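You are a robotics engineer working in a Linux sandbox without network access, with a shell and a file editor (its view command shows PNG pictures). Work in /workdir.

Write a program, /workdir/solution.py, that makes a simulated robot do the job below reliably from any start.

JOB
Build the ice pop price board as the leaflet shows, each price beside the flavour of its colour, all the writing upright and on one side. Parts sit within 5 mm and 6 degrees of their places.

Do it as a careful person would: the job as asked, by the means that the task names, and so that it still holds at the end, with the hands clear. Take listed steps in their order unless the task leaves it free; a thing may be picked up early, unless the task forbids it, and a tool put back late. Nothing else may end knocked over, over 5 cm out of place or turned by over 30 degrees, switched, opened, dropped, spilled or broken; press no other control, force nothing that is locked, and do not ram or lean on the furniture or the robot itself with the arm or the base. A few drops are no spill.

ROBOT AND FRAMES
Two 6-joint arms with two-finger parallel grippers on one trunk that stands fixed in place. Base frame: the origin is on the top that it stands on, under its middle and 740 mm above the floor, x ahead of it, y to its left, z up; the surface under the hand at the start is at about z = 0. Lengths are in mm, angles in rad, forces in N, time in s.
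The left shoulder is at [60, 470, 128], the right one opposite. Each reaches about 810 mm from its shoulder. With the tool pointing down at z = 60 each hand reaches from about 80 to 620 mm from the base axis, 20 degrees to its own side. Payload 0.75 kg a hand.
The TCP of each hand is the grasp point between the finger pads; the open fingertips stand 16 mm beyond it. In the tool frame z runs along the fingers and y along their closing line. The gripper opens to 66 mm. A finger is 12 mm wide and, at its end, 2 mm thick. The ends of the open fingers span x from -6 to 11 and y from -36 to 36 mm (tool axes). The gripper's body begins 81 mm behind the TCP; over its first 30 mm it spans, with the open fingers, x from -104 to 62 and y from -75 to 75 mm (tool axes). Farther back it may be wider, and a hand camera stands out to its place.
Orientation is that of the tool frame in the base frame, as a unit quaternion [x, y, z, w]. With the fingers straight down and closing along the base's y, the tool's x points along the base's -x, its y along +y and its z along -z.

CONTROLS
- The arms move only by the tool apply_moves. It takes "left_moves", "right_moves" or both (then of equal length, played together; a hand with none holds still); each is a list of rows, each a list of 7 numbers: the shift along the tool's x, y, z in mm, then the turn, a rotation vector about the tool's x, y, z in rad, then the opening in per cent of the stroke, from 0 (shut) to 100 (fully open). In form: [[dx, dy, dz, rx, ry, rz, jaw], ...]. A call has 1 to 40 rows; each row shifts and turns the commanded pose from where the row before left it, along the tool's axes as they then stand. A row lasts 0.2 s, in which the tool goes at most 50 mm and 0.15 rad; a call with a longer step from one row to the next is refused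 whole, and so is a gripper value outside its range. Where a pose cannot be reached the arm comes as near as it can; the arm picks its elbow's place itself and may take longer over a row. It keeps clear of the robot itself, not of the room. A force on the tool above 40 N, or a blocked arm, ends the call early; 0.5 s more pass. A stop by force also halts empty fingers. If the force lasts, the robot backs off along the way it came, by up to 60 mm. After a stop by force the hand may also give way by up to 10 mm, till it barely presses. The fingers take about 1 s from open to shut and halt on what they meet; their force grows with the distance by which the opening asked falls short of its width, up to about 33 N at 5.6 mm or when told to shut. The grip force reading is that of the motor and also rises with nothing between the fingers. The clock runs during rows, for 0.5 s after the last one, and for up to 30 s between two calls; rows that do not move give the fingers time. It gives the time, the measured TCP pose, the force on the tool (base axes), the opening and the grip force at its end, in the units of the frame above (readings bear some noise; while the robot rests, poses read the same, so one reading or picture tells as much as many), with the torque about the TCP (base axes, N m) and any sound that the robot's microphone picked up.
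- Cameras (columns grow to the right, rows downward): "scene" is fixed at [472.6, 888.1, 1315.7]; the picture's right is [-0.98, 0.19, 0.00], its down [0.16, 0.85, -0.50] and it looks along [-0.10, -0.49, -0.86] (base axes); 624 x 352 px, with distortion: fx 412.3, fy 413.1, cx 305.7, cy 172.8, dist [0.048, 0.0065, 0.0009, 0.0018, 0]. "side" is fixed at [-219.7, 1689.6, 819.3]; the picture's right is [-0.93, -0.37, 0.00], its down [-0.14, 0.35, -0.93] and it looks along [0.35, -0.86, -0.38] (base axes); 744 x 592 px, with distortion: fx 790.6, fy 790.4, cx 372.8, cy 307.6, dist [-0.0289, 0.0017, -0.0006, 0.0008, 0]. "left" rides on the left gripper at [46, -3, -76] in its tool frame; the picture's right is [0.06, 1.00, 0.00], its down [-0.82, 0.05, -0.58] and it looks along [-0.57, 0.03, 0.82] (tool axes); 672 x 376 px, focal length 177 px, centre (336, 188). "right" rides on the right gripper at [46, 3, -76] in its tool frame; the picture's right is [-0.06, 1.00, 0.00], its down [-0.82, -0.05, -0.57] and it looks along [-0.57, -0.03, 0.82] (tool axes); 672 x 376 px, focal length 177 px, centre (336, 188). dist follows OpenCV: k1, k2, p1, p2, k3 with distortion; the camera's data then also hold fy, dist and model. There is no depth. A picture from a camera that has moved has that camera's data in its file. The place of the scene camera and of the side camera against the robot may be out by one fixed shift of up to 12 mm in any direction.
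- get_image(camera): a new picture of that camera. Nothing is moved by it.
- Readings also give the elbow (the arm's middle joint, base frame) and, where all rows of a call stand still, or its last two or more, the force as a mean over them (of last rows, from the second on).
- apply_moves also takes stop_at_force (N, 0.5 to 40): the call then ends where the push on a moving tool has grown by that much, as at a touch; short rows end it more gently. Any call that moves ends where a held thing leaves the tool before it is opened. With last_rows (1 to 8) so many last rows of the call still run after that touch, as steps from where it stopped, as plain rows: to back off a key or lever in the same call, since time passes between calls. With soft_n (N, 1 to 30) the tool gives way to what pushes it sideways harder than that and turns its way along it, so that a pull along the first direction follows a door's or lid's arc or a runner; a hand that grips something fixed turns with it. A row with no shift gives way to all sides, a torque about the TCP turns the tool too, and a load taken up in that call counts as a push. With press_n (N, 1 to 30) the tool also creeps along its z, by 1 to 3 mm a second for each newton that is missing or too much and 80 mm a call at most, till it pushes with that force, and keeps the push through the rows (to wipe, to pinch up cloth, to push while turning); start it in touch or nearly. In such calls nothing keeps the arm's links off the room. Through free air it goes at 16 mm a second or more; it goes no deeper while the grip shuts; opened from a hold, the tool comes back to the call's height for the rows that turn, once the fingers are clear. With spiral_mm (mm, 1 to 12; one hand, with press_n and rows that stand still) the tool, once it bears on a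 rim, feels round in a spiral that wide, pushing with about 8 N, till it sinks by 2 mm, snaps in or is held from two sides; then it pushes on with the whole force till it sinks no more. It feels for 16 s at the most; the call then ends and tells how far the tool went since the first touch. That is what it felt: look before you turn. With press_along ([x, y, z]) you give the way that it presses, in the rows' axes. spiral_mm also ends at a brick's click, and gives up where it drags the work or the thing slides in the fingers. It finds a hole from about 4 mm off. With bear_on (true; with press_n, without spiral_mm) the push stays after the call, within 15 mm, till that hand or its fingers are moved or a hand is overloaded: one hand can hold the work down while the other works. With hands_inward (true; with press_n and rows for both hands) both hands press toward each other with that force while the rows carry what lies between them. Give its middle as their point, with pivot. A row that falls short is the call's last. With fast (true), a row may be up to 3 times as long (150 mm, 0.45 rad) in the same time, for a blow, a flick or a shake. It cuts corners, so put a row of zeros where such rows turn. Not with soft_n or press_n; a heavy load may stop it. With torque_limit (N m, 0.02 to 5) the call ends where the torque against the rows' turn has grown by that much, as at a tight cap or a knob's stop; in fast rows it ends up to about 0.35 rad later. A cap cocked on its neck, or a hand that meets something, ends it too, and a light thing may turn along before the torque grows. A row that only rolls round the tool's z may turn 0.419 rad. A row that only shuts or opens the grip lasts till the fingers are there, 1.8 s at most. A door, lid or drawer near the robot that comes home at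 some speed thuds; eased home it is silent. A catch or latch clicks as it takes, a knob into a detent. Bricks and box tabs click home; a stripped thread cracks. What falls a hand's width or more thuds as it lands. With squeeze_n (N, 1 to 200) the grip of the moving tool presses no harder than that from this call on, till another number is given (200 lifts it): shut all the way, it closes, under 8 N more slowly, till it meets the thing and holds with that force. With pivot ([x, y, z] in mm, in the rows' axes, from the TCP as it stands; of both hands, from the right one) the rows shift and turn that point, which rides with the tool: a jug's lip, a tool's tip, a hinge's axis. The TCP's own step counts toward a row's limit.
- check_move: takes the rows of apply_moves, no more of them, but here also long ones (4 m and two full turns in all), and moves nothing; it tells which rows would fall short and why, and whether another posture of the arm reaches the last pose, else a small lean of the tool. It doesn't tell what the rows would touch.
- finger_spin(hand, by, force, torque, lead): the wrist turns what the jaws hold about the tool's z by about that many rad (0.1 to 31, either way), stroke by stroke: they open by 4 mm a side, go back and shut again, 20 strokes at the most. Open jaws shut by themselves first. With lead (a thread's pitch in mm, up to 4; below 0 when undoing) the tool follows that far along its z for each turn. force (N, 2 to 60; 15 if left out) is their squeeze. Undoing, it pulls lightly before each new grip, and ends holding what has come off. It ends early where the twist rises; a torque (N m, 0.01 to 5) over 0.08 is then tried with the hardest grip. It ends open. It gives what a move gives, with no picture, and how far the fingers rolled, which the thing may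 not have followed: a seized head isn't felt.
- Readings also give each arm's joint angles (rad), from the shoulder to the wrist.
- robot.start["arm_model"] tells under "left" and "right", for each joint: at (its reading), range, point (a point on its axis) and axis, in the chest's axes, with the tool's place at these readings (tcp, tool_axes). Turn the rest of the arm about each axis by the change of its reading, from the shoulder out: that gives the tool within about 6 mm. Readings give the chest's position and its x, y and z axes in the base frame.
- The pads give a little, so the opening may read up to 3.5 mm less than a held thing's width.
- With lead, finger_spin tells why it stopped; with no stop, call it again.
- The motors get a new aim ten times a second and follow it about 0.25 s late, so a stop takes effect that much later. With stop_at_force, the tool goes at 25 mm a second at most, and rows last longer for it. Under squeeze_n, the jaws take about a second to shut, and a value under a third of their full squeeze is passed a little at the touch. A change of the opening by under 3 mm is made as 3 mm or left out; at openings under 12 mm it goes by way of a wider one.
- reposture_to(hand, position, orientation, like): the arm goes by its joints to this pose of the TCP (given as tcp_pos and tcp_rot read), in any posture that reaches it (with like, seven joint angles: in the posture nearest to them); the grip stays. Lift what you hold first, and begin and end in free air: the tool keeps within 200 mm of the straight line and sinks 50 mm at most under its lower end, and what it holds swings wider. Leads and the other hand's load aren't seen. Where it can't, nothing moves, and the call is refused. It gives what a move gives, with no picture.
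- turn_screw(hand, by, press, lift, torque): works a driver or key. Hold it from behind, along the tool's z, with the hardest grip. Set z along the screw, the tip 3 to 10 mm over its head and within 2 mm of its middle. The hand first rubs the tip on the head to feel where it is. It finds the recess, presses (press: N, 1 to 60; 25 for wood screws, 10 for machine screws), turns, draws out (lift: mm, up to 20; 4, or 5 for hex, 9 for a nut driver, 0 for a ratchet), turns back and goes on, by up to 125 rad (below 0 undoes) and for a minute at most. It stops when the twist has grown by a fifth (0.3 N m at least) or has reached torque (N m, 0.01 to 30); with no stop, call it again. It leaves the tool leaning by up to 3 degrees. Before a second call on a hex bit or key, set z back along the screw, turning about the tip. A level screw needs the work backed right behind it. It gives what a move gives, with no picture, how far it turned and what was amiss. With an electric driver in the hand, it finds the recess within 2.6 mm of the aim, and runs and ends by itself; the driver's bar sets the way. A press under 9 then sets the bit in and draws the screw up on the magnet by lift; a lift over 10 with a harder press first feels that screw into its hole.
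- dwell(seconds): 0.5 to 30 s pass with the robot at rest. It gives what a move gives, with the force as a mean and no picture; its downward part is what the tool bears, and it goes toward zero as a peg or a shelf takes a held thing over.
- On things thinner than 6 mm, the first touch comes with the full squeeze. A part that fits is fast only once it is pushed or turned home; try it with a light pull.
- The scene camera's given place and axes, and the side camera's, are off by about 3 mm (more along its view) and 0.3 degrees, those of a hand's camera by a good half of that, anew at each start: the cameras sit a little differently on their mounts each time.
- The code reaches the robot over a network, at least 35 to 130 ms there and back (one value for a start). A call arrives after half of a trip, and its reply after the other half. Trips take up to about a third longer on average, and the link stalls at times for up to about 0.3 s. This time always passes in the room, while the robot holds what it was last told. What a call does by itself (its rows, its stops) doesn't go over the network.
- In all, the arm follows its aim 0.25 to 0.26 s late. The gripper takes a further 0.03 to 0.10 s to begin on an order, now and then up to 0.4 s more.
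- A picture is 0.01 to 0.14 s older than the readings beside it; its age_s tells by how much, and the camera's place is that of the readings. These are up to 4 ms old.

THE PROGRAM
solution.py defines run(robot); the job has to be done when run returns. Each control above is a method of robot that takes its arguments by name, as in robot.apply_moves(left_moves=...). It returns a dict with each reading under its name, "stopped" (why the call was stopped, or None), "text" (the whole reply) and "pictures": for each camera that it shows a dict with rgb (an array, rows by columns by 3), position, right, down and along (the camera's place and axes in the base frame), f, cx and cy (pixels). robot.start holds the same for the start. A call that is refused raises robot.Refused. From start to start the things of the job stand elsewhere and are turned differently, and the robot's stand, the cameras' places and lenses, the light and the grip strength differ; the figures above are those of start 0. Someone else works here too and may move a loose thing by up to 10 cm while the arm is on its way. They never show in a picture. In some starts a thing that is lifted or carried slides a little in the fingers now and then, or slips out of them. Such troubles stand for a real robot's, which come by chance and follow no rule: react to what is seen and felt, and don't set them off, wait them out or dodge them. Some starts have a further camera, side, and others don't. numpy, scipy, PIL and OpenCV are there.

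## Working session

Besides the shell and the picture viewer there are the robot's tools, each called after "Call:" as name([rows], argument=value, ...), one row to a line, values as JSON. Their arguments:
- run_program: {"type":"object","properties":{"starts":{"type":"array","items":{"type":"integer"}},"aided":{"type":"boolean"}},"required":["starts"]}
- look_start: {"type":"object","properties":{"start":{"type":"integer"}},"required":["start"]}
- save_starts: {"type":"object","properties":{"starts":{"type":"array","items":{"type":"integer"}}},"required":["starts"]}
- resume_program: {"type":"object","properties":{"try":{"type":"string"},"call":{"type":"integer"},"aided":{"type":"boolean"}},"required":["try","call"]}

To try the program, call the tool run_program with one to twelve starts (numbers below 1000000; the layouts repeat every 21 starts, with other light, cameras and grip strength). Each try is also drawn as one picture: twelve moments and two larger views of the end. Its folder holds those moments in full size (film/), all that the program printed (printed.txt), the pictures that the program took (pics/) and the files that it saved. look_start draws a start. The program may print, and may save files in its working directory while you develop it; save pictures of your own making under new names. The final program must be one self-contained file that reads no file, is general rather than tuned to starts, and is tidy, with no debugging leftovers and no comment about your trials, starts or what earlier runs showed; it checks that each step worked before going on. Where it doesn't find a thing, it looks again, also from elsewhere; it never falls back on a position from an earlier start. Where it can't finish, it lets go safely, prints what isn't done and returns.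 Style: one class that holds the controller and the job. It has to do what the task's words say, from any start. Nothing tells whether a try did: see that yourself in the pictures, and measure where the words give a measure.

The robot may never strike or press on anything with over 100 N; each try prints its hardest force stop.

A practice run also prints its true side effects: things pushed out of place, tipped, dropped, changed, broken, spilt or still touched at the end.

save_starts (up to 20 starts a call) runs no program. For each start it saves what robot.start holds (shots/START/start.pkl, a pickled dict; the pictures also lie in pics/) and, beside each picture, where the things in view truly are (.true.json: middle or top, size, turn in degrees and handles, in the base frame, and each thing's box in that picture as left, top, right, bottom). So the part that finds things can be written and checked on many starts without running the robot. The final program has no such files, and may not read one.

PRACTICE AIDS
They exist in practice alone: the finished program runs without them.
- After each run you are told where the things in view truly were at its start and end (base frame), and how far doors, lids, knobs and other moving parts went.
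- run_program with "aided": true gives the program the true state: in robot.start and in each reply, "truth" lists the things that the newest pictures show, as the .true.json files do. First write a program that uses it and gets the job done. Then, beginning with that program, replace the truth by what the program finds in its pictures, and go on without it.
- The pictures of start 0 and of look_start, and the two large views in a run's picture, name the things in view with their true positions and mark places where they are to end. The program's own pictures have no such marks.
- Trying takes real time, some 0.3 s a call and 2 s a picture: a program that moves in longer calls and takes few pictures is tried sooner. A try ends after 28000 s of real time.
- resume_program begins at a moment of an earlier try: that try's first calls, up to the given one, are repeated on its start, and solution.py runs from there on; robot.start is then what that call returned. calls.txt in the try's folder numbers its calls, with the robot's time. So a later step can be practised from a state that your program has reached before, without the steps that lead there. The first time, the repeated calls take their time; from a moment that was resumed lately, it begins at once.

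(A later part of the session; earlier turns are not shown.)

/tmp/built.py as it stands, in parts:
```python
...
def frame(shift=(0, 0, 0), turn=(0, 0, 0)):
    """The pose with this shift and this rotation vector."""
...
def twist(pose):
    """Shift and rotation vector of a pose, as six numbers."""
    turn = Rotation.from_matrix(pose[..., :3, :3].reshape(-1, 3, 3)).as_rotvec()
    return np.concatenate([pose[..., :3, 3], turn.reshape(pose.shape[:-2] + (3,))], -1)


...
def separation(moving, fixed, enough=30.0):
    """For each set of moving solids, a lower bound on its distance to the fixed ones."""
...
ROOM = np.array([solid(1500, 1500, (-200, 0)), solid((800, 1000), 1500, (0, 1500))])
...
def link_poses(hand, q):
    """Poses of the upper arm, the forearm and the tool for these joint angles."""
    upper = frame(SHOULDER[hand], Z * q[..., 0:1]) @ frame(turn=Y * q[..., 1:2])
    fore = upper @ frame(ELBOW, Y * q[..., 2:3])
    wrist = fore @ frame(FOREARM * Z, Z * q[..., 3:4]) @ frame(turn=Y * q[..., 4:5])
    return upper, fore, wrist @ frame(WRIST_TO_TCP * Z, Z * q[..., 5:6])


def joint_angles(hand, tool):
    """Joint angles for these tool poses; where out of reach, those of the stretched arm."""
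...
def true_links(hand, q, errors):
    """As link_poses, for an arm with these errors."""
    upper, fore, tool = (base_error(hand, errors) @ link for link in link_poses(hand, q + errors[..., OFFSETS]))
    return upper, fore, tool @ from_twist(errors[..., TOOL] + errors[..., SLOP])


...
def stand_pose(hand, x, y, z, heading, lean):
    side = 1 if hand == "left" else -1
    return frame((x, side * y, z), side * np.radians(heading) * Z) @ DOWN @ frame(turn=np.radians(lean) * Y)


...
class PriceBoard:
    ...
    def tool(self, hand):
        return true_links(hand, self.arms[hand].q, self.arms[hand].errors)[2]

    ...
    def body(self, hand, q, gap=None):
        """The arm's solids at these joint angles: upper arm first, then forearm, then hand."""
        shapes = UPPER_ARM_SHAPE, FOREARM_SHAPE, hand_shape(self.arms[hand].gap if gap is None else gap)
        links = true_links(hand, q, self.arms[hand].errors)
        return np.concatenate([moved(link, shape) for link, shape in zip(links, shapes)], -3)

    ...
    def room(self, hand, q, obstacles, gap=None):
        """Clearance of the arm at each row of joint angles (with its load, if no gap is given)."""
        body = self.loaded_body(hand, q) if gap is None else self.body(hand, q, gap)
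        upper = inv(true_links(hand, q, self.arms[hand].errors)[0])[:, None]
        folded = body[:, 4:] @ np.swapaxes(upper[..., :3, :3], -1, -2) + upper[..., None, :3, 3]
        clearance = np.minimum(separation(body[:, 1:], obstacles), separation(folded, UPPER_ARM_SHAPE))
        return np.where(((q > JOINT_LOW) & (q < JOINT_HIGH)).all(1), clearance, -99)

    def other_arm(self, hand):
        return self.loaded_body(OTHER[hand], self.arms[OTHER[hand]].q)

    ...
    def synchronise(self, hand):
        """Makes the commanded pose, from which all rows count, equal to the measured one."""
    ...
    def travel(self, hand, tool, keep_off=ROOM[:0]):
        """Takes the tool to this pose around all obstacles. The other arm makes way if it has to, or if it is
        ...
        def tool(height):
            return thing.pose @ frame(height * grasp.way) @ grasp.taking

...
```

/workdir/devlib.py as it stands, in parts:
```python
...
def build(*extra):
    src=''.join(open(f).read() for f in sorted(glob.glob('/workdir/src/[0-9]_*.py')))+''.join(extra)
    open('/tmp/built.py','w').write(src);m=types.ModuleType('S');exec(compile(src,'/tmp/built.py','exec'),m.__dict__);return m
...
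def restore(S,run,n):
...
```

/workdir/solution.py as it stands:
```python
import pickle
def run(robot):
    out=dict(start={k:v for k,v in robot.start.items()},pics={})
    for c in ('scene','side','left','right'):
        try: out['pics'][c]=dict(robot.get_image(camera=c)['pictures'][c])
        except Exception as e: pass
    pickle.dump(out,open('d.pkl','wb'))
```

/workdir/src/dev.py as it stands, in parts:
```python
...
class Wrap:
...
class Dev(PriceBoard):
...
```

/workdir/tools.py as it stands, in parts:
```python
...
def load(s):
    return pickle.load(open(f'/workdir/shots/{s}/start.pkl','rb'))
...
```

```bash
cd /workdir && cat src/7_handling.py src/8_job.py src/dev.py
```

```text
    # ------------------------------------------------------------ planning grasps

    def strain(self, hand, tools, heights, costs, obstacles=None, openings=None, ways=Z):
        """Adds to the costs how hard it is to come straight down to each tool pose; infinite where it can't be done."""
        some = np.nonzero(np.isfinite(costs))[0]
        costs = np.array(costs, float)
        if len(some):
            q = self.joints(hand, frame(np.multiply.outer(heights, (ways + np.zeros((len(tools), 3)))[some])) @ tools[some])
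            spare = np.minimum(q - JOINT_LOW, JOINT_HIGH - q).min((0, 2))
            costs[some] += np.where(spare > 0.04, np.maximum(0.35 - spare, 0) * 8, np.inf)
        for opening in set(openings) if obstacles is not None else ():
            near = np.isfinite(costs[some]) & (openings[some] == opening)
            if near.any():
                room = self.room(hand, q[:, near].reshape(-1, 6), obstacles, opening).reshape(len(heights), -1).min(0)
                costs[some[near]] += np.where(room > 2.5, np.maximum(8 - room, 0) * 0.4, np.inf)
        return costs

    def pick_strain(self, hand, thing, costs, without=()):
        options = grasps(thing.kind)
        return self.strain(hand, thing.pose @ np.array([grasp.taking for grasp in options]), (0, 15, 35, APPROACH), costs,
                           self.obstacles(without), np.array([grasp.opening for grasp in options]),
                           np.array([grasp.way for grasp in options]) @ thing.pose[:3, :3].T)

    def place_strain(self, hand, thing, costs, turn=np.eye(4)):
        options, (release, entry) = grasps(thing.kind), self.levels(thing)
        tools = self.goal(thing) @ turn @ np.array([grasp.tool for grasp in options])
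        room = self.obstacles([thing]), np.array([grasp.width + 9 for grasp in options])
        costs = self.strain(hand, tools, (release, (release + entry) / 2, entry, entry + 25), costs, *room)
        for depth in (20, 40) if release else ():
            costs += np.isinf(self.strain(hand, tools, [max(0, release - depth)], costs, *room))
        return costs

    def plan(self, thing, without=()):
        """Cost, hand and grasp for taking the thing to its place in one go, and the half turn, if any, by which a
        post's axes have to be renamed for it."""
        options, plans = grasps(thing.kind), []
        for hand in HANDS:
            picking = self.pick_strain(hand, thing, [grasp.cost for grasp in options], without)
            for turn in (np.eye(4), HALF_TURN)[:1 + (thing.kind == "post")]:
                costs = self.place_strain(hand, thing, picking, turn)
                plans.append((costs.min(), hand, options[costs.argmin()], turn))
        return min(plans, key=lambda plan: plan[0])

    def plan_relay(self, thing, held=None):
        """Cost, hand, grasp and a pose on the table for taking the thing to its place by way of that pose. A thing
        that is held stays in the given grasp."""
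        options = grasps(thing.kind)
        awkward = [grasp.cost for grasp in options]

        def cheapest(hand, costs):
            return [(costs[index], hand, options[index]) for index in np.argsort(costs)[:20] if np.isfinite(costs[index])]

        def best(entries, poses, obstacles=None):
            costs = np.array([self.strain(hand, poses @ grasp.tool, (0, 30, APPROACH), np.full(len(poses), cost), obstacles,
                                          np.full(len(poses), grasp.width + 16)) for cost, hand, grasp in entries])
            return costs.min(0), [entries[index] for index in costs.argmin(0)]

        first = [(0, thing.holder, held)] if held else sum(
            (cheapest(hand, self.pick_strain(hand, thing, awkward)) for hand in HANDS), [])
        second = sum((cheapest(hand, self.place_strain(hand, thing, awkward)) for hand in HANDS), [])
        if not first or not second:
            return np.inf, None, None, None
        poses = from_twist(self.random.uniform((40, -450, 0, 0, 0, -np.pi), (560, 450, 0, 0, 0, np.pi), (4000, 6)))
        poses = poses[separation(moved(poses, BULK[thing.kind]), self.obstacles([thing])[1:]) > 22][:500]
        poses = poses[np.argsort(best(first, poses)[0] + best(second, poses)[0])[:40]]
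        (setting, entries), (taking, _) = (best(leg, poses, self.obstacles([thing])) for leg in (first, second))
        index = (setting + taking).argmin()
        return (setting + taking)[index], *entries[index][1:], poses[index]

    # ------------------------------------------------------------ taking and setting down

    def check_loads(self, stopped):
        for hand, arm in self.arms.items():
            if arm.load and (arm.gap < arm.grasp.width - 4.5 or ("left the tool" in stopped and hand in stopped)):
                thing, arm.load = arm.load, None
                self.forget(thing)
                raise RuntimeError(f"the {thing.name} has slipped out of the {hand} hand")

    def tool_for(self, thing, pose):
        """The pose of the tool that puts the held thing at this pose."""
        return pose @ inv(thing.pose)

    def rise(self, hand, height, way=Z):
        """Moves the tool straight up, or along the given way, as far as the arm reaches."""
        tools = frame(np.outer(np.linspace(0, height, 11), way)) @ self.tool(hand)
        q = self.joints(hand, tools)
        reached = np.cumprod(((q > JOINT_LOW - 0.1) & (q < JOINT_HIGH + 0.03)).all(1)).sum()
        self.glide(hand, tools[max(0, reached - 1)], free=False)

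    def pick(self, hand, thing, grasp):
        arm = self.arms[hand]
        self.set_opening(hand, grasp.opening)

        def tool(height):
            return thing.pose @ frame(height * grasp.way) @ grasp.taking

        self.travel(hand, tool(APPROACH), keep_off=self.body(hand, self.joints(hand, tool(0))))
        self.loosen(thing, doubt_of((1, 1, 0), (0, 0, 0.01), table_axes(thing.pose)))
        if thing.name not in self.observe(hand).confirmed:
            thing.misses += 1
            raise RuntimeError(f"the {thing.name} isn't where it was")
        self.glide(hand, tool(34))
        self.settle(hand, tool(34), 1.8, 3)
        self.glide(hand, tool(0), free=False)
        self.settle(hand, tool(0), 2.5, 1, free=False)
        self.set_opening(hand, 0)
        if not grasp.width - 4 < arm.gap < grasp.width + 3:
            thing.misses += 1
            self.set_opening(hand, max(grasp.opening, min(arm.gap + 8, STROKE)))
            raise RuntimeError(f"the fingers didn't close on the {thing.name} as they should")

        # The fingers centre the thing and line it up with their pads.
        hold = grasp.tool @ from_twist(twist(inv(tool(0)) @ self.tool(hand)) * (1, 0, 1, 0, 1, 0))
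        way = thing.pose[:3, :3] @ grasp.way
        thing.holder, thing.base, arm.load, arm.grasp = hand, None, thing, grasp
        self.believe(thing, inv(hold), doubt_of((1.5, 0.3, 1.5), (0.008, 0.03, 0.008), hold))
        self.rise(hand, LIFT, way)

    def check_grip(self, thing, observer=None):
        """Measures how the thing lies in the fingers, in which it may have slid."""
        for doubt in (1, 3):
            self.loosen(thing, doubt_of(np.array([1.5, 0.05, 1.5]) * doubt, np.array([0.002, 0.03, 0.002]) * doubt, inv(thing.pose)))
            hands = [hand for hand in (observer, thing.holder) if hand]
            thing.misses = 0
            if any([thing.name in self.observe(hand).confirmed for hand in hands]) and not thing.misses:
                return
        if thing.misses >= len(hands):
            raise RuntimeError(f"the {thing.name} doesn't show in the hand as it should")

    def let_go(self, thing, pose, doubt):
        """Opens the hand and lifts it off the thing, which is then expected at this pose."""
        hand, arm = thing.holder, self.arms[thing.holder]
        thing.holder = arm.load = None
        self.believe(thing, pose, doubt)
        self.set_opening(hand, arm.grasp.width + 14)
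        self.rise(hand, max(60, self.solids([])[..., 2].max() * (thing.base is not None) + 45 - self.tool(hand)[2, 3]))

    def set_down(self, thing, pose):
        hand = thing.holder
        tool = self.tool_for(thing, pose)
        self.travel(hand, raised(tool, APPROACH), keep_off=self.body(hand, self.joints(hand, tool)))
        self.check_grip(thing)
        tool = self.tool_for(thing, pose)
        self.glide(hand, raised(tool, 8))
        self.settle(hand, raised(tool, 8), 2, 2)
        self.glide(hand, raised(tool, -1), free=False)
        self.let_go(thing, pose, STANDING_DOUBT)

    def fetch(self, thing):
        """Gets the thing into a hand, held so that it can be put in its place; by way of the table if need be."""
        for _ in range(3):
            if thing.kind in WRITING_FIELD and not thing.oriented:
                self.orient(thing)
                if not thing.oriented:
                    raise RuntimeError(f"the faces of the {thing.name} can't be seen")
            cost, hand, grasp, turn = self.plan(thing)
            if cost > 8 and thing.kind != "post":
                relay_cost, relay_hand, relay_grasp, spot = self.plan_relay(thing)
                if relay_cost + 5 < cost:
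                    self.pick(relay_hand, thing, relay_grasp)
                    self.set_down(thing, spot)
                    self.locate(thing)
                    continue
            if np.isfinite(cost):
                self.pick(hand, thing, grasp)
                self.turn_frame(thing, turn)
                return
        raise RuntimeError(f"no grasp takes the {thing.name} to its place")

    # ------------------------------------------------------------ the board

    def seat_of(self, thing):
        """The thing's place in the frame of the foot."""
        if thing.kind == "post":
            return frame((SOCKETS[self.posts.index(thing)], 0, FOOT_TOP))
        if thing.kind == "headboard":
            return frame((0, 0, FOOT_TOP + POST_TOP))
        middle = np.mean(SOCKETS[:2] if thing.kind == "slat" else SOCKETS[1:])
        return frame((middle, 0, FOOT_TOP + ROW_HEIGHT * ROWS.index(thing.colour)))

    def levels(self, thing):
        """Heights above its place: the highest at which the thing may be let go, and that of the first touch."""
        if thing.kind in ENTRY:
            return 0, ENTRY[thing.kind]
        below = ROW_HEIGHT * ROWS.index(thing.colour)
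        return max(0, POST_TOP - 34 - below), PIN_TOP - below

    def goal(self, thing, height=0):
        """The thing's pose at this height above its place, lined up with the posts that take it."""
        pose = raised(self.foot.pose @ self.seat_of(thing), height)
        if thing.kind == "post":
            return pose
        posts = {"slat": self.posts[:2], "tile": self.posts[1:], "headboard": self.posts[::2]}[thing.kind]
        level = min(self.seat_of(thing)[2, 3] - FOOT_TOP + height, POST_TOP)
        first, last = (moved(post.pose, level * Z) for post in posts)
        along = unit((last - first) * (1, 1, 0))
        return from_axes(along, np.cross(Z, along), Z, np.r_[(first + last)[:2] / 2, pose[2, 3]])

    def height(self, thing):
        """How far the thing is above its place."""
        return self.pose(thing)[2, 3] - self.goal(thing)[2, 3]

    def insert(self, thing):
        hand, grasp = thing.holder, self.arms[thing.holder].grasp
        release, entry = self.levels(thing)

        def tool(height):
            return self.tool_for(thing, self.goal(thing, height))

        def lowest(obstacles):
            heights = np.arange(0, release + 1, 4)
            room = self.room(hand, self.joints(hand, np.array([tool(height) for height in heights])), obstacles, grasp.width + 14)
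            return min(max(heights[room < 5], default=-4) + 4, release)

        deepest = self.body(hand, self.joints(hand, tool(lowest(self.obstacles()))))
        self.travel(hand, tool(entry + 25), keep_off=deepest)
        low = marks(thing.kind)[:4]
        points = np.vstack([moved(self.goal(thing, height), low) for height in (entry - 10, entry + 20)])
        subjects = [thing, self.foot] + [post for post in self.posts if post.base is self.foot]
        self.set_opening(OTHER[hand], STROKE)
        observer = self.face_toward(points, subjects, np.outer((-1, 1), self.foot.pose[:3, 1]),
                                    max(140, 0.75 * np.ptp(low)), [OTHER[hand]], deepest)
        self.loosen(self.foot, doubt_of((0.5, 0.5, 0), (0, 0, 0.003)))
        self.check_grip(thing, observer)
        for _ in range(4):
            self.glide(hand, tool(entry + 9))
            self.check_grip(thing, observer)
            self.settle(hand, tool(entry + 5), 1.0, 5)
            depth = release if thing.kind in ENTRY else entry - 26
            self.glide(hand, tool(depth), step=8, free=False)
            self.check_grip(thing, observer)
            if self.height(thing) < depth + 6:
                break
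            self.glide(hand, tool(entry + 12), free=False)
        else:
            raise RuntimeError(f"the {thing.name} doesn't go in")
        if thing.kind in ENTRY:
            self.glide(hand, tool(-6), free=False)
        else:
            self.glide(hand, tool(lowest(np.concatenate([self.obstacles(), self.other_arm(hand)]))), free=False)
        thing.base, thing.seat = self.foot, self.seat_of(thing)
        self.let_go(thing, self.goal(thing), SOCKET_DOUBT + doubt_of((0.5, 0.5, 1.5), 0))

    def is_seated(self, thing):
        miss = twist(inv(self.foot.pose @ self.seat_of(thing)) @ thing.pose)
        return norm(miss[:3]) < 4 and norm(miss[3:]) < np.radians(5)

    def withdraw(self):
        """Lifts both hands clear of what is on the table."""
        for hand, arm in self.arms.items():
            for _ in range(5):
                if self.room(hand, arm.q[None], np.concatenate([self.obstacles(), CLUTTER]))[0] < 15:
                    self.rise(hand, 30)

    def install(self, thing):
        for _ in range(3):
            try:
                if not thing.holder:
                    if thing.pose is None or thing.misses:
                        self.locate(thing)
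                    if thing.base is self.foot and self.is_seated(thing):
                        return True
                    self.fetch(thing)
                self.insert(thing)
                if self.examine(thing, np.outer((-1, 1), self.foot.pose[:3, 1])) and self.is_seated(thing):
                    return True
                raise RuntimeError(f"the {thing.name} isn't seated")
            except RuntimeError as trouble:
                print(trouble)
                self.withdraw()
        return False

    def assign_posts(self):
        """Orders the posts so that each is within easy reach of a hand that serves its socket."""
        costs, posts = np.zeros((3, 3)), self.posts
        for shift in range(3):
            self.posts = posts[-shift:] + posts[:-shift]
            for socket, post in enumerate(self.posts):
                costs[posts.index(post), socket] = min(self.plan(post, without=posts)[0], 99)
        self.posts = [posts[index] for index in min(permutations(range(3)), key=lambda order: norm(costs[order, range(3)]))]

    def build(self):
        for hand in HANDS:
            self.synchronise(hand)
        self.survey_table()
        pieces = [piece for row in zip(self.slats, self.tiles) for piece in row]
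        for thing in pieces + [self.headboard]:
            self.locate(thing)
            self.orient(thing)
        self.assign_posts()
        waiting = self.posts + pieces + [self.headboard]
        while waiting:
            posts = [thing for thing in waiting if thing.kind == "post" and thing.pose is not None]
            thing = min(posts, key=lambda post: self.plan(post)[0]) if posts else waiting[0]
            waiting = [other for other in waiting if other is not thing]
            if not self.install(thing):
                print("not done from the", thing.name, "on")
                break
        self.park_all()


def run(robot):
    PriceBoard(robot).build()


# ======== development logging
import pickle, time, os, traceback
LOG = open('log.txt', 'w', buffering=1)
def f1(v, n=1): return ' '.join('%.*f' % (n, x) for x in np.ravel(v))
def tw(P): e = twist(P); return f1(e[:3]) + ' | ' + f1(np.degrees(e[3:]))
class Wrap:
    def __init__(s, r): s.r = r; s.start = r.start; s.Refused = r.Refused; s.n = 0; s.t = 0; s.last = r.start
    def __getattr__(s, k):
        def call(**a):
            s.n += 1; o = getattr(s.r, k)(**a); s.t = o.get('time', s.t)
            if 'left_tcp_pos' in o: s.last = o
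            if o.get('stopped') or o.get('heard'): LOG.write('   !! call %d %s %s\n' % (s.n, o.get('stopped'), o.get('heard')))
            if k == 'get_image': s.rgb = o['pictures'][a['camera']]['rgb']
            return o
        return call
class Dev(PriceBoard):
    depth = 0; npic = 0; fits = None
    def log(s, *a): LOG.write('%5.0f c%d %s%s\n' % (s.robot.t, s.robot.n, ' ' * s.depth, ' '.join(map(str, a))))
    def picture(s, hand):
        v = super().picture(hand); s.npic += 1; v.n = s.npic; v.rgb = s.robot.rgb; return v
    def match(s, view, thing, doubt=0):
        f = super().match(view, thing, doubt)
        if f is not None and s.fits is not None: s.fits.append((thing, f))
        return f
    def state(s):
        ix = lambda t: None if t is None else [x.name for x in s.things].index(t.name)
        return dict(cov=s.covariance.astype(np.float32), arms={h: {**vars(a), 'load': ix(a.load), 'errors': a.errors.copy()} for h, a in s.arms.items()},
                    things=[{**vars(t), 'base': ix(t.base), 'faces': dict(t.faces)} for t in s.things], posts=[ix(p) for p in s.posts])
    def observe(s, hand):
        s.fits = []; before = s.state(); v = super().observe(hand); fits, s.fits = s.fits, None
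        im = cv2.resize(v.rgb, None, fx=2, fy=2, interpolation=cv2.INTER_CUBIC)
        for t, f in fits:
            for u, m, o in zip(f.edges.pixels, f.matched, f.edges.outline):
                cv2.circle(im, tuple(np.rint(((u + .5) * 2 - .5) * 16).astype(int)), 12, ((0, 255, 255) if f.good else (255, 160, 0)) if m else (255, 0, 0) if o else (128, 0, 255), -1, cv2.LINE_AA, 4)
        cv2.imwrite('o%03d.jpg' % v.n, im[..., ::-1], [1, 88])
        if KEEP: pickle.dump(dict(state=before, hand=hand, q=v.q, gap=v.gap, png=cv2.imencode('.png', v.rgb)[1], focal=v.focal, centre=v.centre), open('s%03d.pkl' % v.n, 'wb'))
        short = lambda t: ''.join(w[0] for w in t.name.split()) if ' ' in t.name else t.name[:4]
        s.log('pic', v.n, hand, 'ok', sum(f.good for t, f in fits), 'bad', *['%s:%.2f/%.0f/%.0f' % (short(t), f.support, f.size, f.change @ np.linalg.solve(f.prior, f.change)) for t, f in fits if not f.good],
              *['HELD %.2f/%.0f d %s' % (f.support, f.size, tw(from_twist(f.change))) for t, f in fits if t.holder])
        return v
    def follow(s, hand, path, slack=0.002, free=True):
        a = s.arms[hand]; rec = dict(hand=hand, q0=a.q.copy(), aim0=a.aim.copy(), path=np.array(path), lag=a.lag.copy(), free=free, load=a.load and a.load.kind, slack=slack)
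        super().follow(hand, path, slack, free); MOVES.append({**rec, 'q': a.q.copy(), 'aim': a.aim.copy()})
        if len(path) < 12:
            T = true_links(hand, path[-1], s.arms[hand].errors)[2]; N = s.tool(hand); e = s.foot.pose[:3, :3].T @ (N[:3, 3] - T[:3, 3]) if s.foot.pose is not None else [0]
            s.log('  mv', hand[0], len(path), 'z %.0f miss' % N[2, 3], f1(e), '| %.1f' % np.degrees(norm(twist(inv(T) @ N)[3:])), 'F', f1(s.robot.last[hand + '_contact_force'], 0))
    def check_grip(s, thing, observer=None):
        super().check_grip(thing, observer); a = s.arms[thing.holder]
        s.log('grip', tw(inv(a.grasp.tool) @ inv(thing.pose)), 'gap %.1f' % a.gap, 'to goal', tw(inv(s.goal(thing, s.height(thing))) @ s.pose(thing)), 'h %.1f' % s.height(thing))
    def is_seated(s, thing):
        s.log('SEAT', thing.name, tw(inv(s.foot.pose @ s.seat_of(thing)) @ thing.pose)); return super().is_seated(thing)
    def orient(s, thing):
        super().orient(thing); s.log('faces', thing.name, {k: (round(float(v[0]), 2), round(float(ink(v[1])), 3)) for k, v in thing.faces.items()}, tw(thing.pose))
def traced(name):
    inner = getattr(Dev, name)
    def f(s, *a, **k):
        s.log(name.upper(), *[getattr(x, 'name', x if isinstance(x, str) else tw(x.tool) + ' lean %.0f open %.0f' % (np.degrees(np.arcsin(x.way[1])), x.opening) if hasattr(x, 'way') else '') for x in a]); s.depth += 1
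        try: return inner(s, *a, **k)
        except RuntimeError as e: s.log('TROUBLE', e); raise
        finally: s.depth -= 1
    setattr(Dev, name, f)
for n in 'install pick insert set_down seek survey_table let_go withdraw'.split(): traced(n)
KEEP = True; MOVES = []
def run(robot):
    b = Dev(Wrap(robot)); t0 = time.process_time()
    try: b.build()
    except Exception: print(traceback.format_exc()[-700:])
    pickle.dump(MOVES, open('moves.pkl', 'wb')); b.log('END cpu %.0f' % (time.process_time() - t0), 'pics', b.npic)
```

```bash
cd /workdir && cat devlib.py ed.py mk.py sh.py; ls runs; ls runs/009_start5 | grep -v '^[os][0-9]' ; sed -n 258,268p runs/009_start5/calls.txt | cut -c1-400; grep -n "call 263" -B12 -A6 runs/009_start5/log.txt | cut -c1-220
```

```text
import types,glob,pickle,numpy as np,cv2
from tools import *
np.set_printoptions(precision=2,suppress=True,linewidth=200)
def build(*extra):
    src=''.join(open(f).read() for f in sorted(glob.glob('/workdir/src/[0-9]_*.py')))+''.join(extra)
    open('/tmp/built.py','w').write(src);m=types.ModuleType('S');exec(compile(src,'/tmp/built.py','exec'),m.__dict__);return m
COL=dict(coconut='white',strawberry='pink',mango='yellow',chocolate='brown',lime='green')
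def true_things(S,start):
    out=[]
    for t in truth(start%21):
        n=t['name'];k=next((k for k in('foot','block','post','headboard','slat','tile','leaflet') if k in n),None)
        if not k: continue
        c=dict(foot='foot',block='block',post='post',headboard='blue',leaflet='white').get(k) or COL.get(n.split()[0],n.split()[0])
        out.append((k,c,S.frame([*t['centre'][:2],t['foot_top_z'][0]+(30 if k=='post' else 0)],np.radians(t['yaw'])*S.Z)))
    return out
def overlay(rgb,fits,k=2):
    im=cv2.resize(rgb,None,fx=k,fy=k,interpolation=cv2.INTER_CUBIC)
    for f in fits:
        for u,m,o in zip(f.edges.pixels,f.matched,f.edges.outline):
            cv2.circle(im,tuple(np.rint(((u+.5)*k-.5)*16).astype(int)),14,((0,255,255) if f.good else (255,160,0)) if m else (255,0,0) if o else (128,0,255),-1,cv2.LINE_AA,4)
    return im
NS=types.SimpleNamespace
def survey_views(S,f):
    D=pickle.load(open(f,'rb'));rob=NS(start=D['start']);b=S.PriceBoard(rob);views=[]
    for v in D['views']:
        for h in S.HANDS:b.arms[h].q=v['q'][h]
        rob.get_image=lambda camera:dict(pictures={camera:v['pic']});views.append(b.picture(v['hand']));views[-1].rgb=v['pic']['rgb']
    b.unknown=b.unknown[:0]
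    return b,views
def errors(S,b,st,sym=True):
    out={};T=true_things(S,st)
    for t in b.things:
        c=[P for k,c,P in T if k==t.kind and (k not in('slat','tile') or c==t.colour)]
        if t.pose is None: out[t.name]=None
        elif c:
            e=min((S.twist(S.inv(P)@t.pose@F) for P in c for F in([np.eye(4),S.HALF_TURN] if t.kind not in('foot','leaflet') and (sym or t.kind in('post','block')) else [np.eye(4)])),key=lambda e:S.norm(e[:3])+100*S.norm(e[3:]));out[t.name]=np.r_[e[:3],np.degrees(e[3:])]
    return out
def restore(S,run,n):
    from mock import Mock
    d=glob.glob(f'/workdir/runs/{run}')[0];D=pickle.load(open(d+'/s%03d.pkl'%n,'rb'));st=D['state']
    rob=Mock(S,int(d.split('start')[1])%21%20);b=S.PriceBoard(rob);b.unknown=S.CLUTTER;b.covariance=st['cov'].astype(float)+1e-9*np.eye(len(st['cov']))
    T=lambda i:None if i is None else b.things[i]
    for t,x in zip(b.things,st['things']):vars(t).update(x);t.base=T(x['base'])
    for h,a in b.arms.items():vars(a).update(st['arms'][h]);a.load=T(st['arms'][h]['load']);rob.q[h]=a.q.copy();rob.cmd[h]=S.link_poses(h,a.aim)[2];rob.gap[h]=a.gap
    b.posts=[T(i) for i in st['posts']];b.by={t.name:t for t in b.things};b.hand=D['hand']
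    rgb=cv2.imdecode(D['png'],1);a=b.arms[b.hand];C=S.link_poses(b.hand,D['q'][b.hand])[2]@a.mount
    pic=dict(rgb=rgb,right=C[:3,0],down=C[:3,1],along=C[:3,2],position=C[:3,3],f=D['focal'],cx=D['centre'][0]+.5,cy=D['centre'][1]+.5)
    rob.get_image=lambda camera:dict(pictures={camera:pic});b.rgb=rgb
    return b
def load_pic(f):
    p={k:np.array(v) for k,v in json.load(open(f[:-3]+'json')).items()};p['rgb']=cv2.imread(f)[...,::-1].copy();p['f']=float(p['f']);return p
def run_views(S,run,n=22):
    """survey views of a run, from its pics"""
    d=glob.glob(f'/workdir/runs/{run}')[0];start=dict(pictures={});D=pickle.load(open(sorted(glob.glob(d+'/s[0-9]*.pkl'))[0],'rb'))['state']
    from mock import Mock
    rob=Mock(S,int(d.split('start')[1])%21%20);b=S.PriceBoard(rob);views=[]
    for h in S.HANDS:b.arms[h].mount=D['arms'][h]['mount']
    for f in [f for f in sorted(glob.glob(d+'/pics/*.png')) if '/000_' not in f][:n]:
        h=f.split('_')[-1][:-4];p=load_pic(f);rob.get_image=lambda camera:dict(pictures={camera:p})
        b.arms[S.OTHER[h]].q=S.joint_angles(S.OTHER[h],S.stand_pose(S.OTHER[h],*S.HOME));views.append(b.picture(h));views[-1].rgb=p['rgb']
    return b,views
def sub(f,a,b):
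    f='/workdir/src/'+[n for n in __import__('os').listdir('/workdir/src') if n.startswith(str(f)+'_')][0]
    s=open(f).read();assert s.count(a)==1,(f,a,s.count(a));open(f,'w').write(s.replace(a,b))
def between(f,a,z,b):
    f='/workdir/src/'+[n for n in __import__('os').listdir('/workdir/src') if n.startswith(str(f)+'_')][0]
    s=open(f).read();assert s.count(a)==1,(f,a,s.count(a));i=s.index(a);j=s.index(z,i) if z else len(s);open(f,'w').write(s[:i]+b+s[j:])
import glob,sys
src=''.join(open(f).read() for f in sorted(glob.glob('/workdir/src/[0-9]_*.py')))
if 'final' not in sys.argv: src+=open('/workdir/src/dev.py').read()
for f in sys.argv[1:]:
    if f.endswith('.py'): src+=open(f).read()
compile(src,'s','exec');open('/workdir/solution.py','w').write(src);print(len(src.splitlines()),'lines')
# sh.py run pic[,pic..] [scale] [x0,y0,x1,y1 in 2x pixels]
import sys,cv2,glob,numpy as np
from tools import *
d=glob.glob('runs/'+sys.argv[1])[0];k=float(sys.argv[3]) if len(sys.argv)>3 else .5;ims=[]
for n in sys.argv[2].split(','):
    im=cv2.imread(d+'/o%03d.jpg'%int(n))[...,::-1]
    if len(sys.argv)>4:
        a=list(map(int,sys.argv[4].split(',')));im=im[a[1]:a[3],a[0]:a[2]]
    ims.append(label(cv2.resize(im,None,fx=k,fy=k,interpolation=cv2.INTER_AREA if k<1 else cv2.INTER_CUBIC),n))
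save('g',grid(ims,min(len(ims),max(1,1500//ims[0].shape[1]))))
002_start0
003_start1
003_start18
003_start4
004_start1
005_start0
005_start10
005_start11
005_start12
005_start16
005_start19
005_start2
005_start3
005_start5
005_start6
005_start7
005_start9
006_start0
007_start5
008_start5
009_start0
009_start1
009_start14
009_start5
010_start5
calls.txt
film
film.png
log.txt
moves.pkl
pics
printed.txt
solution.py
258 437.3 s apply_moves
259 438.5 s apply_moves
260 440.9 s apply_moves
261 444.3 s apply_moves
262 445.7 s apply_moves
263 451.9 s apply_moves
264 453.3 s apply_moves
265 457.5 s apply_moves
266 458.7 s apply_moves
267 463.8 s apply_moves
268 463.8 s get_image
231-  423 c250    mv r 6 z 168 miss 1.4 0.3 -0.4 | 0.7 F -1 -3 -1
232-  423 c251  pic 90 right ok 8 bad bs:0.55/46/1
233-  425 c252    mv r 7 z 192 miss 0.6 -0.7 -1.0 | 0.4 F 1 4 1
234-  425 c253  pic 91 right ok 8 bad
235-  425 c253  SEAT brown slat -1.1 -0.3 -0.0 | 0.3 0.4 0.8
236-  425 c253 INSTALL brown tile
237-  425 c253  PICK right brown tile 0.0 0.0 22.0 | 180.0 0.0 0.0 lean 0 open 34
238-  434 c256   pic 92 right ok 2 bad foot:0.58/11/14
239-  436 c257     mv r 3 z 55 miss 0.2 0.0 -1.3 | 0.1 F 1 1 2
240-  437 c258     mv r 3 z 22 miss 0.2 -0.2 0.0 | 0.2 F -0 0 2
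241-  441 c260     mv r 8 z 123 miss 0.9 0.6 0.6 | 0.3 F 1 -0 -2
242-  441 c260  INSERT brown tile
243:   !! call 263 stopped in row 28 (left hand): the arm was blocked (hand on the other arm); the commanded pose is now the measured one None
244-  452 c263   TROUBLE stopped in row 28 (left hand): the arm was blocked (hand on the other arm); the commanded pose is now the measured one
245-  452 c263  WITHDRAW
246-  453 c264     mv l 3 z 255 miss -0.6 1.3 -5.0 | 1.6 F -1 4 -8
247-  453 c264  INSERT brown tile
248-  459 c266     mv r 2 z 276 miss 12.3 -0.7 12.9 | 2.1 F 1 1 1
249-  464 c268   pic 93 left ok 8 bad HELD 0.96/27 d -0.0 0.2 2.3 | 0.0 0.1 -0.1
```

```bash
cd /workdir && python - <<'E'
import pickle,numpy as np
s=pickle.load(open('shots/0/start.pkl','rb'))
for j in s['arm_model']['left']['joints'] if 'joints' in s['arm_model']['left'] else [s['arm_model']['left']]: print(j)
E
cat p1.py b3.py b6.py
```

```text
{'at': [0.87493, 0.13491, 0.0, 1.21684, 0.0, 1.80938, 0.86987], 'range': [[-3.05433, 3.05433], [-1.81514, 1.22173], [0.0, 0.0], [0.03491, 3.10669], [-3.05433, 3.05433], [-1.8326, 2.19911], [-3.05433, 3.05433]], 'point': [[60.0, 470.0, -48.0], [60.0, 470.0, 0.0], [60.0, 470.0, 0.0], [123.7, 393.7, 289.3], [248.9, 243.9, 332.8], [311.4, 169.0, 354.5], [310.1, 170.6, 249.8]], 'axis': [[0.0, 0.0, -1.0], [0.7675, 0.6411, 0.0], [0.0, 0.0, 0.0], [0.7675, 0.6411, 0.0], [-0.6258, 0.7491, -0.2173], [0.7675, 0.6411, -0.0001], [0.0126, -0.015, 0.9998]], 'slides': [False, False, False, False, False, False, False], 'tcp': [309.0, 172.0, 154.8], 'tool_axes': [[-0.9999, 0.0041, 0.0119], [0.0043, 0.9999, 0.0149], [-0.0118, 0.015, -0.9998]]}
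# planning on the true layouts
from devlib import *
from mock import Mock
import sys,time
S=build()
def world(st):
    b=S.PriceBoard(Mock(S,st));b.unknown=S.CLUTTER;T=true_things(S,st);posts=[P for k,c,P in T if k=='post']
    posts.sort(key=lambda P:-P[1,3])
    for t in b.things:
        c=[P for k,c,P in T if k==t.kind and (k not in('slat','tile') or c==t.colour)]
        if t.kind=='post':t.pose=posts[b.posts.index(t)]
        elif c:t.pose=c[0]
    if b.block.pose is None:b.block.pose=S.raised(posts[1],-37)
    return b
if __name__=='__main__':
  for st in map(int,sys.argv[1:]):
    b=world(st);b.assign_posts();out=[];t0=time.time()
    W=b.posts+[p for r in zip(b.slats,b.tiles) for p in r]+[b.headboard]
    while W:
        ps=[t for t in W if t.kind=='post'];t=min(ps,key=lambda p:b.plan(p)[0]) if ps else W[0];W=[o for o in W if o is not t]
        c,h,g,_=b.plan(t);s='%s%.0f'%(h[0],c)
        if t.kind=='post':s+='(%s%.0f)'%('yx'[g.width>25],np.degrees(np.arccos(-g.tool[2,2])))
        if c>8 and t.kind!='post':
            c,h,g,P=b.plan_relay(t);s+='/%s%.0f'%((h or'-')[0],c)
        out.append(s);t.pose=b.foot.pose@b.seat_of(t);t.base=b.foot
    print(st,'%.0fs'%(time.time()-t0),*out)
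from devlib import *
import time,sys
S=build()
for f in sorted(glob.glob('runs/005_*/log.pkl')):
    st=int(f.split('start')[1].split('/')[0])
    if sys.argv[1:] and str(st) not in sys.argv[1:]:continue
    b,views=survey_views(S,f);t0=time.time();b.take_stock(views)
    F=[P for k,c,P in true_things(S,st) if k=='foot'][0];A=F@S.inv(b.foot.pose);e=S.twist(S.inv(F)@b.foot.pose)
    for t in b.things:
        if t.pose is not None:t.pose=A@t.pose
    E=errors(S,b,st)
    print(st,'%.0fs'%(time.time()-t0),e[[0,1]].round(1),'missing',[k for k,v in E.items() if v is None],'off',{k:v[[0,1,5]].round(1).tolist() for k,v in E.items() if v is not None and(abs(v[:3]).max()>8 or abs(v[3:]).max()>3)})
from devlib import *
import sys
S=build();b,views=run_views(S,sys.argv[1]);M=S.PriceBoard.match
def m(s,v,t,doubt=0):
    f=M(s,v,t,doubt)
    if f:print('%d:%.2f/%.0f%s'%([id(x) for x in views].index(id(v)),f.support,f.size,'' if f.good else '!'),end=' ')
    return f
S.PriceBoard.match=m
C=S.PriceBoard.correct
def c(s,ch):
    C(s,ch)
    if sys._getframe(1).f_code.co_name=='calibrate':print('\n  ',*[(1000*a.errors[:6]).round() for a in s.arms.values()])
S.PriceBoard.correct=c
print(b.calibrate(views))
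```

```bash
cd /workdir && cat mock.py; cat > c1.py <<'E'
from devlib import *
S=build()
b=restore(S,'009_start5',92);M=pickle.load(open('runs/009_start5/moves.pkl','rb'))
# find the move before the stop
for i,m in enumerate(M):
    if m['hand']=='left' and len(m['path'])==3 and abs(S.true_links('left',m['q'],b.arms['left'].errors)[2][2,3]-255)<3: k=i
for m in M[k-3:k+3]:print(m['hand'],len(m['path']),m['q0'],m['path'][-1],m['q'])
qr=M[k-1]['q'];ql0=[m for m in M[:k] if m['hand']=='left'][-1]['q'];print('left before',ql0,'at stop',M[k]['q0'],'right',qr,[m for m in M[k:] if m['hand']=='right'][0]['q0'])
b.arms['right'].q=qr;b.arms['right'].gap=17;b.arms['left'].gap=66
print(b.room('left',np.array([ql0,M[k]['q0']]),b.other_arm('left')))
b.arms['right'].q=[m for m in M[k:] if m['hand']=='right'][0]['q0']
print(b.room('left',np.array([ql0,M[k]['q0']]),b.other_arm('left')))
print(S.twist(b.tool('right')))
b.arms['right'].q=qr;print(S.twist(b.tool('right')))
E
export OMP_NUM_THREADS=1 OPENBLAS_NUM_THREADS=1; python c1.py
```

```text
"""Kinematic stand-in for the robot: no pictures, dead band in the joints."""
import pickle, numpy as np
class Mock:
    class Refused(Exception): pass
    def __init__(s, S, start=0):
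        s.S=S; s.start=pickle.load(open(f'/workdir/shots/{start}/start.pkl','rb'));s.t=0;s.calls=0
        s.q={h:np.delete(s.start[h+'_joint angles'],2)*S.JOINT_SIGNS[h] for h in S.HANDS};s.cmd={h:S.link_poses(h,s.q[h])[2] for h in S.HANDS};s.gap={h:66. for h in S.HANDS}
    def reply(s):
        r=dict(stopped=None,time=s.t,heard=None)
        for h in s.q:
            r[h+'_joint angles']=np.insert(s.q[h]*s.S.JOINT_SIGNS[h],2,0);r[h+'_tcp_pos']=s.S.link_poses(h,s.q[h])[2][:3,3];r[h+'_finger_gap']=s.gap[h]
        return r
    def reposture_to(s,**k): return s.reply()
    def apply_moves(s,**k):
        S=s.S;s.calls+=1
        for h in S.HANDS:
            for row in k.get(h+'_moves',[]):
                assert np.linalg.norm(row[:3])<=50 and np.linalg.norm(row[3:6])<=.15,row
                s.cmd[h]=s.cmd[h]@S.from_twist(np.array(row[:6]));a=S.joint_angles(h,s.cmd[h]);d=np.array([6,9,8,7,2,7])/1000
                s.q[h]=np.clip(s.q[h],a-d,a+d);s.t+=.2;s.gap[h]=row[6]*.66
        s.t+=.6
        return s.reply()
    def get_image(s,camera): s.t+=.15;return dict(pictures={camera:s.start['pictures'][camera]})
left 1 [-0.97  0.51  0.85 -0.21  1.52 -2.74] [-0.97  0.5   0.86 -0.21  1.51 -2.73] [-0.97  0.5   0.86 -0.21  1.51 -2.73]
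left 1 [-0.97  0.5   0.86 -0.21  1.51 -2.73] [-0.97  0.5   0.86 -0.21  1.51 -2.73] [-0.97  0.5   0.86 -0.21  1.51 -2.73]
left 4 [-0.97  0.5   0.86 -0.21  1.51 -2.73] [-0.97  0.48  1.   -0.21  1.39 -2.71] [-0.97  0.47  0.99 -0.21  1.39 -2.71]
left 3 [-0.97  0.47  0.98 -0.21  1.4  -2.71] [-0.98  0.55  0.73 -0.19  1.62 -2.76] [-0.98  0.55  0.72 -0.19  1.63 -2.76]
left 1 [-0.98  0.55  0.72 -0.19  1.63 -2.76] [-0.98  0.55  0.75 -0.19  1.61 -2.75] [-0.98  0.55  0.73 -0.19  1.62 -2.76]
left 1 [-0.98  0.55  0.73 -0.19  1.62 -2.76] [-0.98  0.55  0.77 -0.19  1.59 -2.75] [-0.98  0.55  0.78 -0.19  1.58 -2.75]
left before [-0.97  0.47  0.99 -0.21  1.39 -2.71] at stop [-0.97  0.47  0.98 -0.21  1.4  -2.71] right [-0.97  0.47  0.99 -0.21  1.39 -2.71] [ 1.26 -0.22  1.87 -0.47  0.6   0.82]
[30. 30.]
[24.19 24.34]
[252.43 -61.45 294.65  -0.83   2.08   0.57]
[ 325.68 -944.11  217.6     2.2    -1.76    0.26]
```

```bash
cd /workdir && cat > c1.py <<'E'
from devlib import *
S=build()
b=restore(S,'009_start5',92);M=pickle.load(open('runs/009_start5/moves.pkl','rb'))
ks=[i for i,m in enumerate(M) if m['hand']=='left' and len(m['path'])==3 and M[i-1]['hand']=='right' and M[i-1]['load']=='tile']
k=ks[0]
for m in M[k-2:k+3]:print(m['hand'],len(m['path']),m['q0'],m['path'][-1],m['q'])
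qr=M[k-1]['q'];ql0=[m for m in M[:k] if m['hand']=='left'][-1]['q'];qr2=[m for m in M[k:] if m['hand']=='right'][0]['q0'];print('left before',ql0,'at stop',M[k]['q0'],'right',qr,qr2)
b.arms['right'].gap=17;b.arms['left'].gap=66
for q in(qr,qr2):
    b.arms['right'].q=q
    print(b.room('left',np.array([ql0,M[k]['q0']]),b.other_arm('left')),S.twist(b.tool('right')))
for q in (ql0,M[k]['q0']):print(S.twist(S.link_poses('left',q)[2]))
E
export OMP_NUM_THREADS=1 OPENBLAS_NUM_THREADS=1; python c1.py
```

```text
right 8 [ 1.38  0.02  2.31  0.04  0.79 -0.66] [ 1.38 -0.18  2.14  0.04  1.16 -0.66] [ 1.38 -0.19  2.14  0.04  1.16 -0.66]
right 13 [ 1.38 -0.19  2.14  0.04  1.16 -0.66] [ 0.83  0.21  1.17  0.04  1.73 -0.77] [ 0.83  0.21  1.18  0.05  1.73 -0.76]
left 3 [-1.21  0.4   1.31  0.76  0.76 -1.21] [-1.21  0.39  1.22  0.69  0.83 -1.11] [-1.2   0.39  1.23  0.68  0.83 -1.13]
left 17 [-1.2   0.39  1.23  0.68  0.83 -1.13] [-0.4  -0.49  1.74 -0.04  1.93  0.01] [-0.37 -0.53  1.76 -0.07  1.92  0.02]
right 2 [ 0.8   0.18  1.17  0.05  1.74 -0.82] [ 0.83  0.21  1.17  0.05  1.73 -0.77] [ 0.81  0.18  1.18  0.05  1.74 -0.82]
left before [-0.97  0.6   0.48 -0.22  1.76 -2.78] at stop [-1.21  0.4   1.31  0.76  0.76 -1.21] right [ 0.83  0.21  1.18  0.05  1.73 -0.76] [ 0.8   0.18  1.17  0.05  1.74 -0.82]
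[-99.   -17.72] [ 342.19 -160.01  259.79    2.29   -2.14    0.01]
[-99.   -2.4] [ 347.02 -171.98  280.19   -2.29    2.09   -0.  ]
[331.2   -0.1  293.3    2.17  -1.83   0.31]
[361.6  -55.9  222.2    0.43   2.2   -0.42]
```

```bash
cd /workdir && grep -n "INSTALL pink tile" -A28 runs/009_start5/log.txt | cut -c1-200; cat > c2.py <<'E'
from devlib import *
S=build()
M=pickle.load(open('runs/009_start5/moves.pkl','rb'))
b=restore(S,'009_start5',92)
for m in M[-14:]:
    if m['hand']=='right' and len(m['path'])<6:
        q=np.array([m['path'][-1],m['q']]);print(m['path'][-1],m['q']-m['path'][-1],'stand',S.separation(b.body('right',q,34)[:,1:],S.ROBOT_STAND),'self',b.room('right',q,S.ROOM[1:],34))
E
export OMP_NUM_THREADS=1 OPENBLAS_NUM_THREADS=1; python c2.py
```

```text
368:  626 c378 INSTALL pink tile
369-  626 c378  PICK right pink tile -11.0 0.0 29.0 | -179.3 -0.0 15.7 lean 0 open 34
370-  635 c381   pic 128 right ok 1 bad
371-  636 c382     mv r 3 z 69 miss 9.2 16.5 5.7 | 2.1 F 2 -1 0
372-  638 c383     mv r 1 z 67 miss 8.7 13.2 4.4 | 2.0 F 2 -1 0
373-  639 c384     mv r 1 z 67 miss 8.8 9.6 3.9 | 1.9 F 2 -1 1
374-  640 c385     mv r 1 z 67 miss 7.6 7.5 3.7 | 1.7 F 2 -1 0
375-  640 c386     mv r 3 z 52 miss 8.5 9.8 23.2 | 3.3 F 0 -0 2
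376-  642 c387     mv r 1 z 52 miss 8.5 9.8 23.1 | 3.3 F 1 -1 2
377-  644 c389   TROUBLE the fingers didn't close on the pink tile as they should
378-  644 c389  WITHDRAW
379-  645 c390     mv l 1 z 258 miss 0.1 -0.2 4.9 | 0.3 F -1 5 -1
380-  646 c391     mv l 1 z 263 miss -0.5 -0.6 5.1 | 0.4 F -1 2 -0
381-  647 c392     mv l 1 z 266 miss -0.8 -0.5 2.9 | 0.3 F -1 1 0
382-  648 c393     mv l 1 z 266 miss -0.0 -0.4 0.2 | 0.1 F -0 0 1
383-  649 c394     mv l 1 z 266 miss -0.1 -0.2 0.1 | 0.1 F -1 1 1
384-  650 c395     mv r 3 z 105 miss 7.4 11.5 22.6 | 3.2 F 0 1 -3
385-  654 c396    mv r 11 z 118 miss 7.9 16.7 27.3 | 4.5 F -2 -0 0
386-  654 c397  pic 129 right ok 1 bad
387-  654 c397  PICK right pink tile -11.0 0.0 29.0 | -179.3 -0.0 15.7 lean 0 open 34
388-  658 c398     mv r 11 z 104 miss 8.2 7.6 15.5 | 2.4 F 2 -0 1
389-  658 c399   pic 130 right ok 1 bad
390-  659 c400     mv r 3 z 75 miss 7.5 5.1 12.3 | 2.3 F 0 -1 1
391-  660 c401     mv r 1 z 76 miss 6.3 5.7 13.3 | 1.9 F 2 -1 1
392-  661 c402     mv r 1 z 73 miss 5.7 3.4 9.9 | 1.9 F 1 -1 1
393-  662 c403     mv r 1 z 71 miss 4.6 2.9 7.9 | 2.3 F 0 -0 1
394-  663 c404     mv r 4 z 71 miss 4.7 3.2 41.6 | 2.3 F 0 -1 2
395-  664 c405     mv r 1 z 71 miss 4.7 3.2 41.6 | 2.3 F -0 -1 3
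396-  666 c407   TROUBLE the fingers didn't close on the pink tile as they should
[-0.23 -0.6   2.71 -0.15  0.98  1.51] [-0.02 -0.04 -0.08  0.01  0.14 -0.1 ] stand [10.29 16.3 ] self [30. 30.]
[-0.23 -0.6   2.71 -0.15  0.98  1.51] [-0.02 -0.04 -0.06  0.    0.13 -0.09] stand [10.28 12.18] self [30. 30.]
[-0.23 -0.6   2.71 -0.15  0.98  1.51] [-0.01 -0.04 -0.06  0.    0.13 -0.09] stand [10.28 11.12] self [30. 30.]
[-0.23 -0.6   2.71 -0.15  0.98  1.51] [-0.01 -0.04 -0.06  0.    0.13 -0.09] stand [10.28 10.04] self [30. 30.]
[-0.22 -0.49  2.78 -0.18  0.8   1.56] [-0.02 -0.16 -0.13  0.03  0.31 -0.14] stand [10.28 10.04] self [30. 30.]
[-0.22 -0.49  2.78 -0.18  0.8   1.56] [-0.02 -0.16 -0.13  0.03  0.31 -0.14] stand [10.28 10.04] self [30. 30.]
[-0.24 -0.69  2.57 -0.14  1.24  1.4 ] [ 0.    0.04 -0.17 -0.01  0.15 -0.05] stand [30. 30.] self [30. 30.]
```

```bash
cd /workdir && cat > src/x_check.py <<'E'

def run(robot):
    b = Dev(Wrap(robot)); hand = 'right'; out = []
    for h in HANDS: b.synchronise(h)
    b.unknown = ROOM[:0]
    b.travel(hand, stand_pose(hand, 300, 450, 280, 0, 0)); arm = b.arms[hand]; rng = np.random.default_rng(1)
    while len(out) < 500:
        a, r = rng.uniform(-.9, 1.9), rng.uniform(110, 260)
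        P = frame((60 + r * np.cos(a), -470 + r * np.sin(a), rng.uniform(22, 90)), rng.uniform(-np.pi, np.pi) * Z) @ frame(turn=rng.uniform(-.8, .8) * Y) @ DOWN
        q = joint_angles(hand, P)
        if not ((q > JOINT_LOW) & (q < JOINT_HIGH)).all() or b.room(hand, q[None], np.concatenate([ROOM, ROBOT_STAND]), 66)[0] < 0: continue
        qs = [arm.aim, (arm.aim + q) / 2 * (1, 0, 0, 1, 0, 1) + arm.aim * (0, 1, 1, 0, 1, 0), q * (1, 0, 0, 1, 0, 1) + arm.aim * (0, 1, 1, 0, 1, 0)]; qs += [(qs[-1] + q) / 2, q]
        poses = link_poses(hand, np.array(qs))[2]
        rep = robot.check_move(right_moves=[s + [100.] for s in twist(inv(poses[:-1]) @ poses[1:]).tolist()])
        out.append((q, {k: v for k, v in rep.items() if k != 'pictures'}))
    pickle.dump(out, open('check.pkl', 'wb'))
E
python mk.py src/x_check.py
```

```text
1585 lines
```

Call:
run_program(starts=[5])

```text
start 5: the program ran to its end; ended at 34 s after 503 calls; force stops 0; side effects: none; picture: runs/011_start5/film.png
truly, at the start (base frame, mm): price board foot middle [334.0, -68.0, 20.0], turned -85.0 degrees; grooved post middle [462.0, -70.0, 110.0], turned -90.0 degrees; grooved post middle [463.0, -140.0, 110.0], turned -90.0 degrees; grooved post middle [463.0, -210.0, 110.0], turned -90.0 degrees; coconut slat middle [294.0, 226.0, 16.0], turned -123.0 degrees; white price tile middle [397.0, -431.0, 16.0], turned -93.0 degrees; strawberry slat middle [484.0, 192.0, 16.0], turned -73.0 degrees; pink price tile middle [202.0, -518.0, 16.0], turned 89.0 degrees; mango slat middle [173.0, 291.0, 16.0], turned 89.0 degrees; yellow price tile middle [204.0, -115.0, 16.0], turned 127.0 degrees; chocolate slat middle [395.0, 208.0, 16.0], turned -99.0 degrees; brown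 price tile middle [113.0, -189.0, 16.0], turned -60.0 degrees; lime slat middle [193.0, 69.0, 16.0], turned -74.0 degrees; green price tile middle [402.0, -305.0, 16.0], turned -55.0 degrees; headboard middle [561.0, -178.0, 39.0], turned -102.0 degrees; post block middle [463.0, -140.0, 19.0], turned -90.0 degrees
truly, at the end (base frame, mm): price board foot middle [334.0, -68.0, 20.0], turned -85.0 degrees; grooved post middle [462.0, -70.0, 110.0], turned -90.0 degrees; grooved post middle [463.0, -140.0, 110.0], turned -90.0 degrees; grooved post middle [463.0, -210.0, 110.0], turned -90.0 degrees; coconut slat middle [294.0, 226.0, 16.0], turned -123.0 degrees; white price tile middle [397.0, -431.0, 16.0], turned -93.0 degrees; strawberry slat middle [484.0, 192.0, 16.0], turned -73.0 degrees; pink price tile middle [202.0, -518.0, 16.0], turned 89.0 degrees; mango slat middle [173.0, 291.0, 16.0], turned 89.0 degrees; yellow price tile middle [204.0, -115.0, 16.0], turned 127.0 degrees; chocolate slat middle [395.0, 208.0, 16.0], turned -99.0 degrees; brown price tile middle [113.0, -189.0, 16.0], turned -60.0 degrees; lime slat middle [193.0, 69.0, 16.0], turned -74.0 degrees; green price tile middle [402.0, -305.0, 16.0], turned -55.0 degrees; headboard middle [561.0, -178.0, 39.0], turned -102.0 degrees; post block middle [463.0, -140.0, 19.0], turned -90.0 degrees
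```

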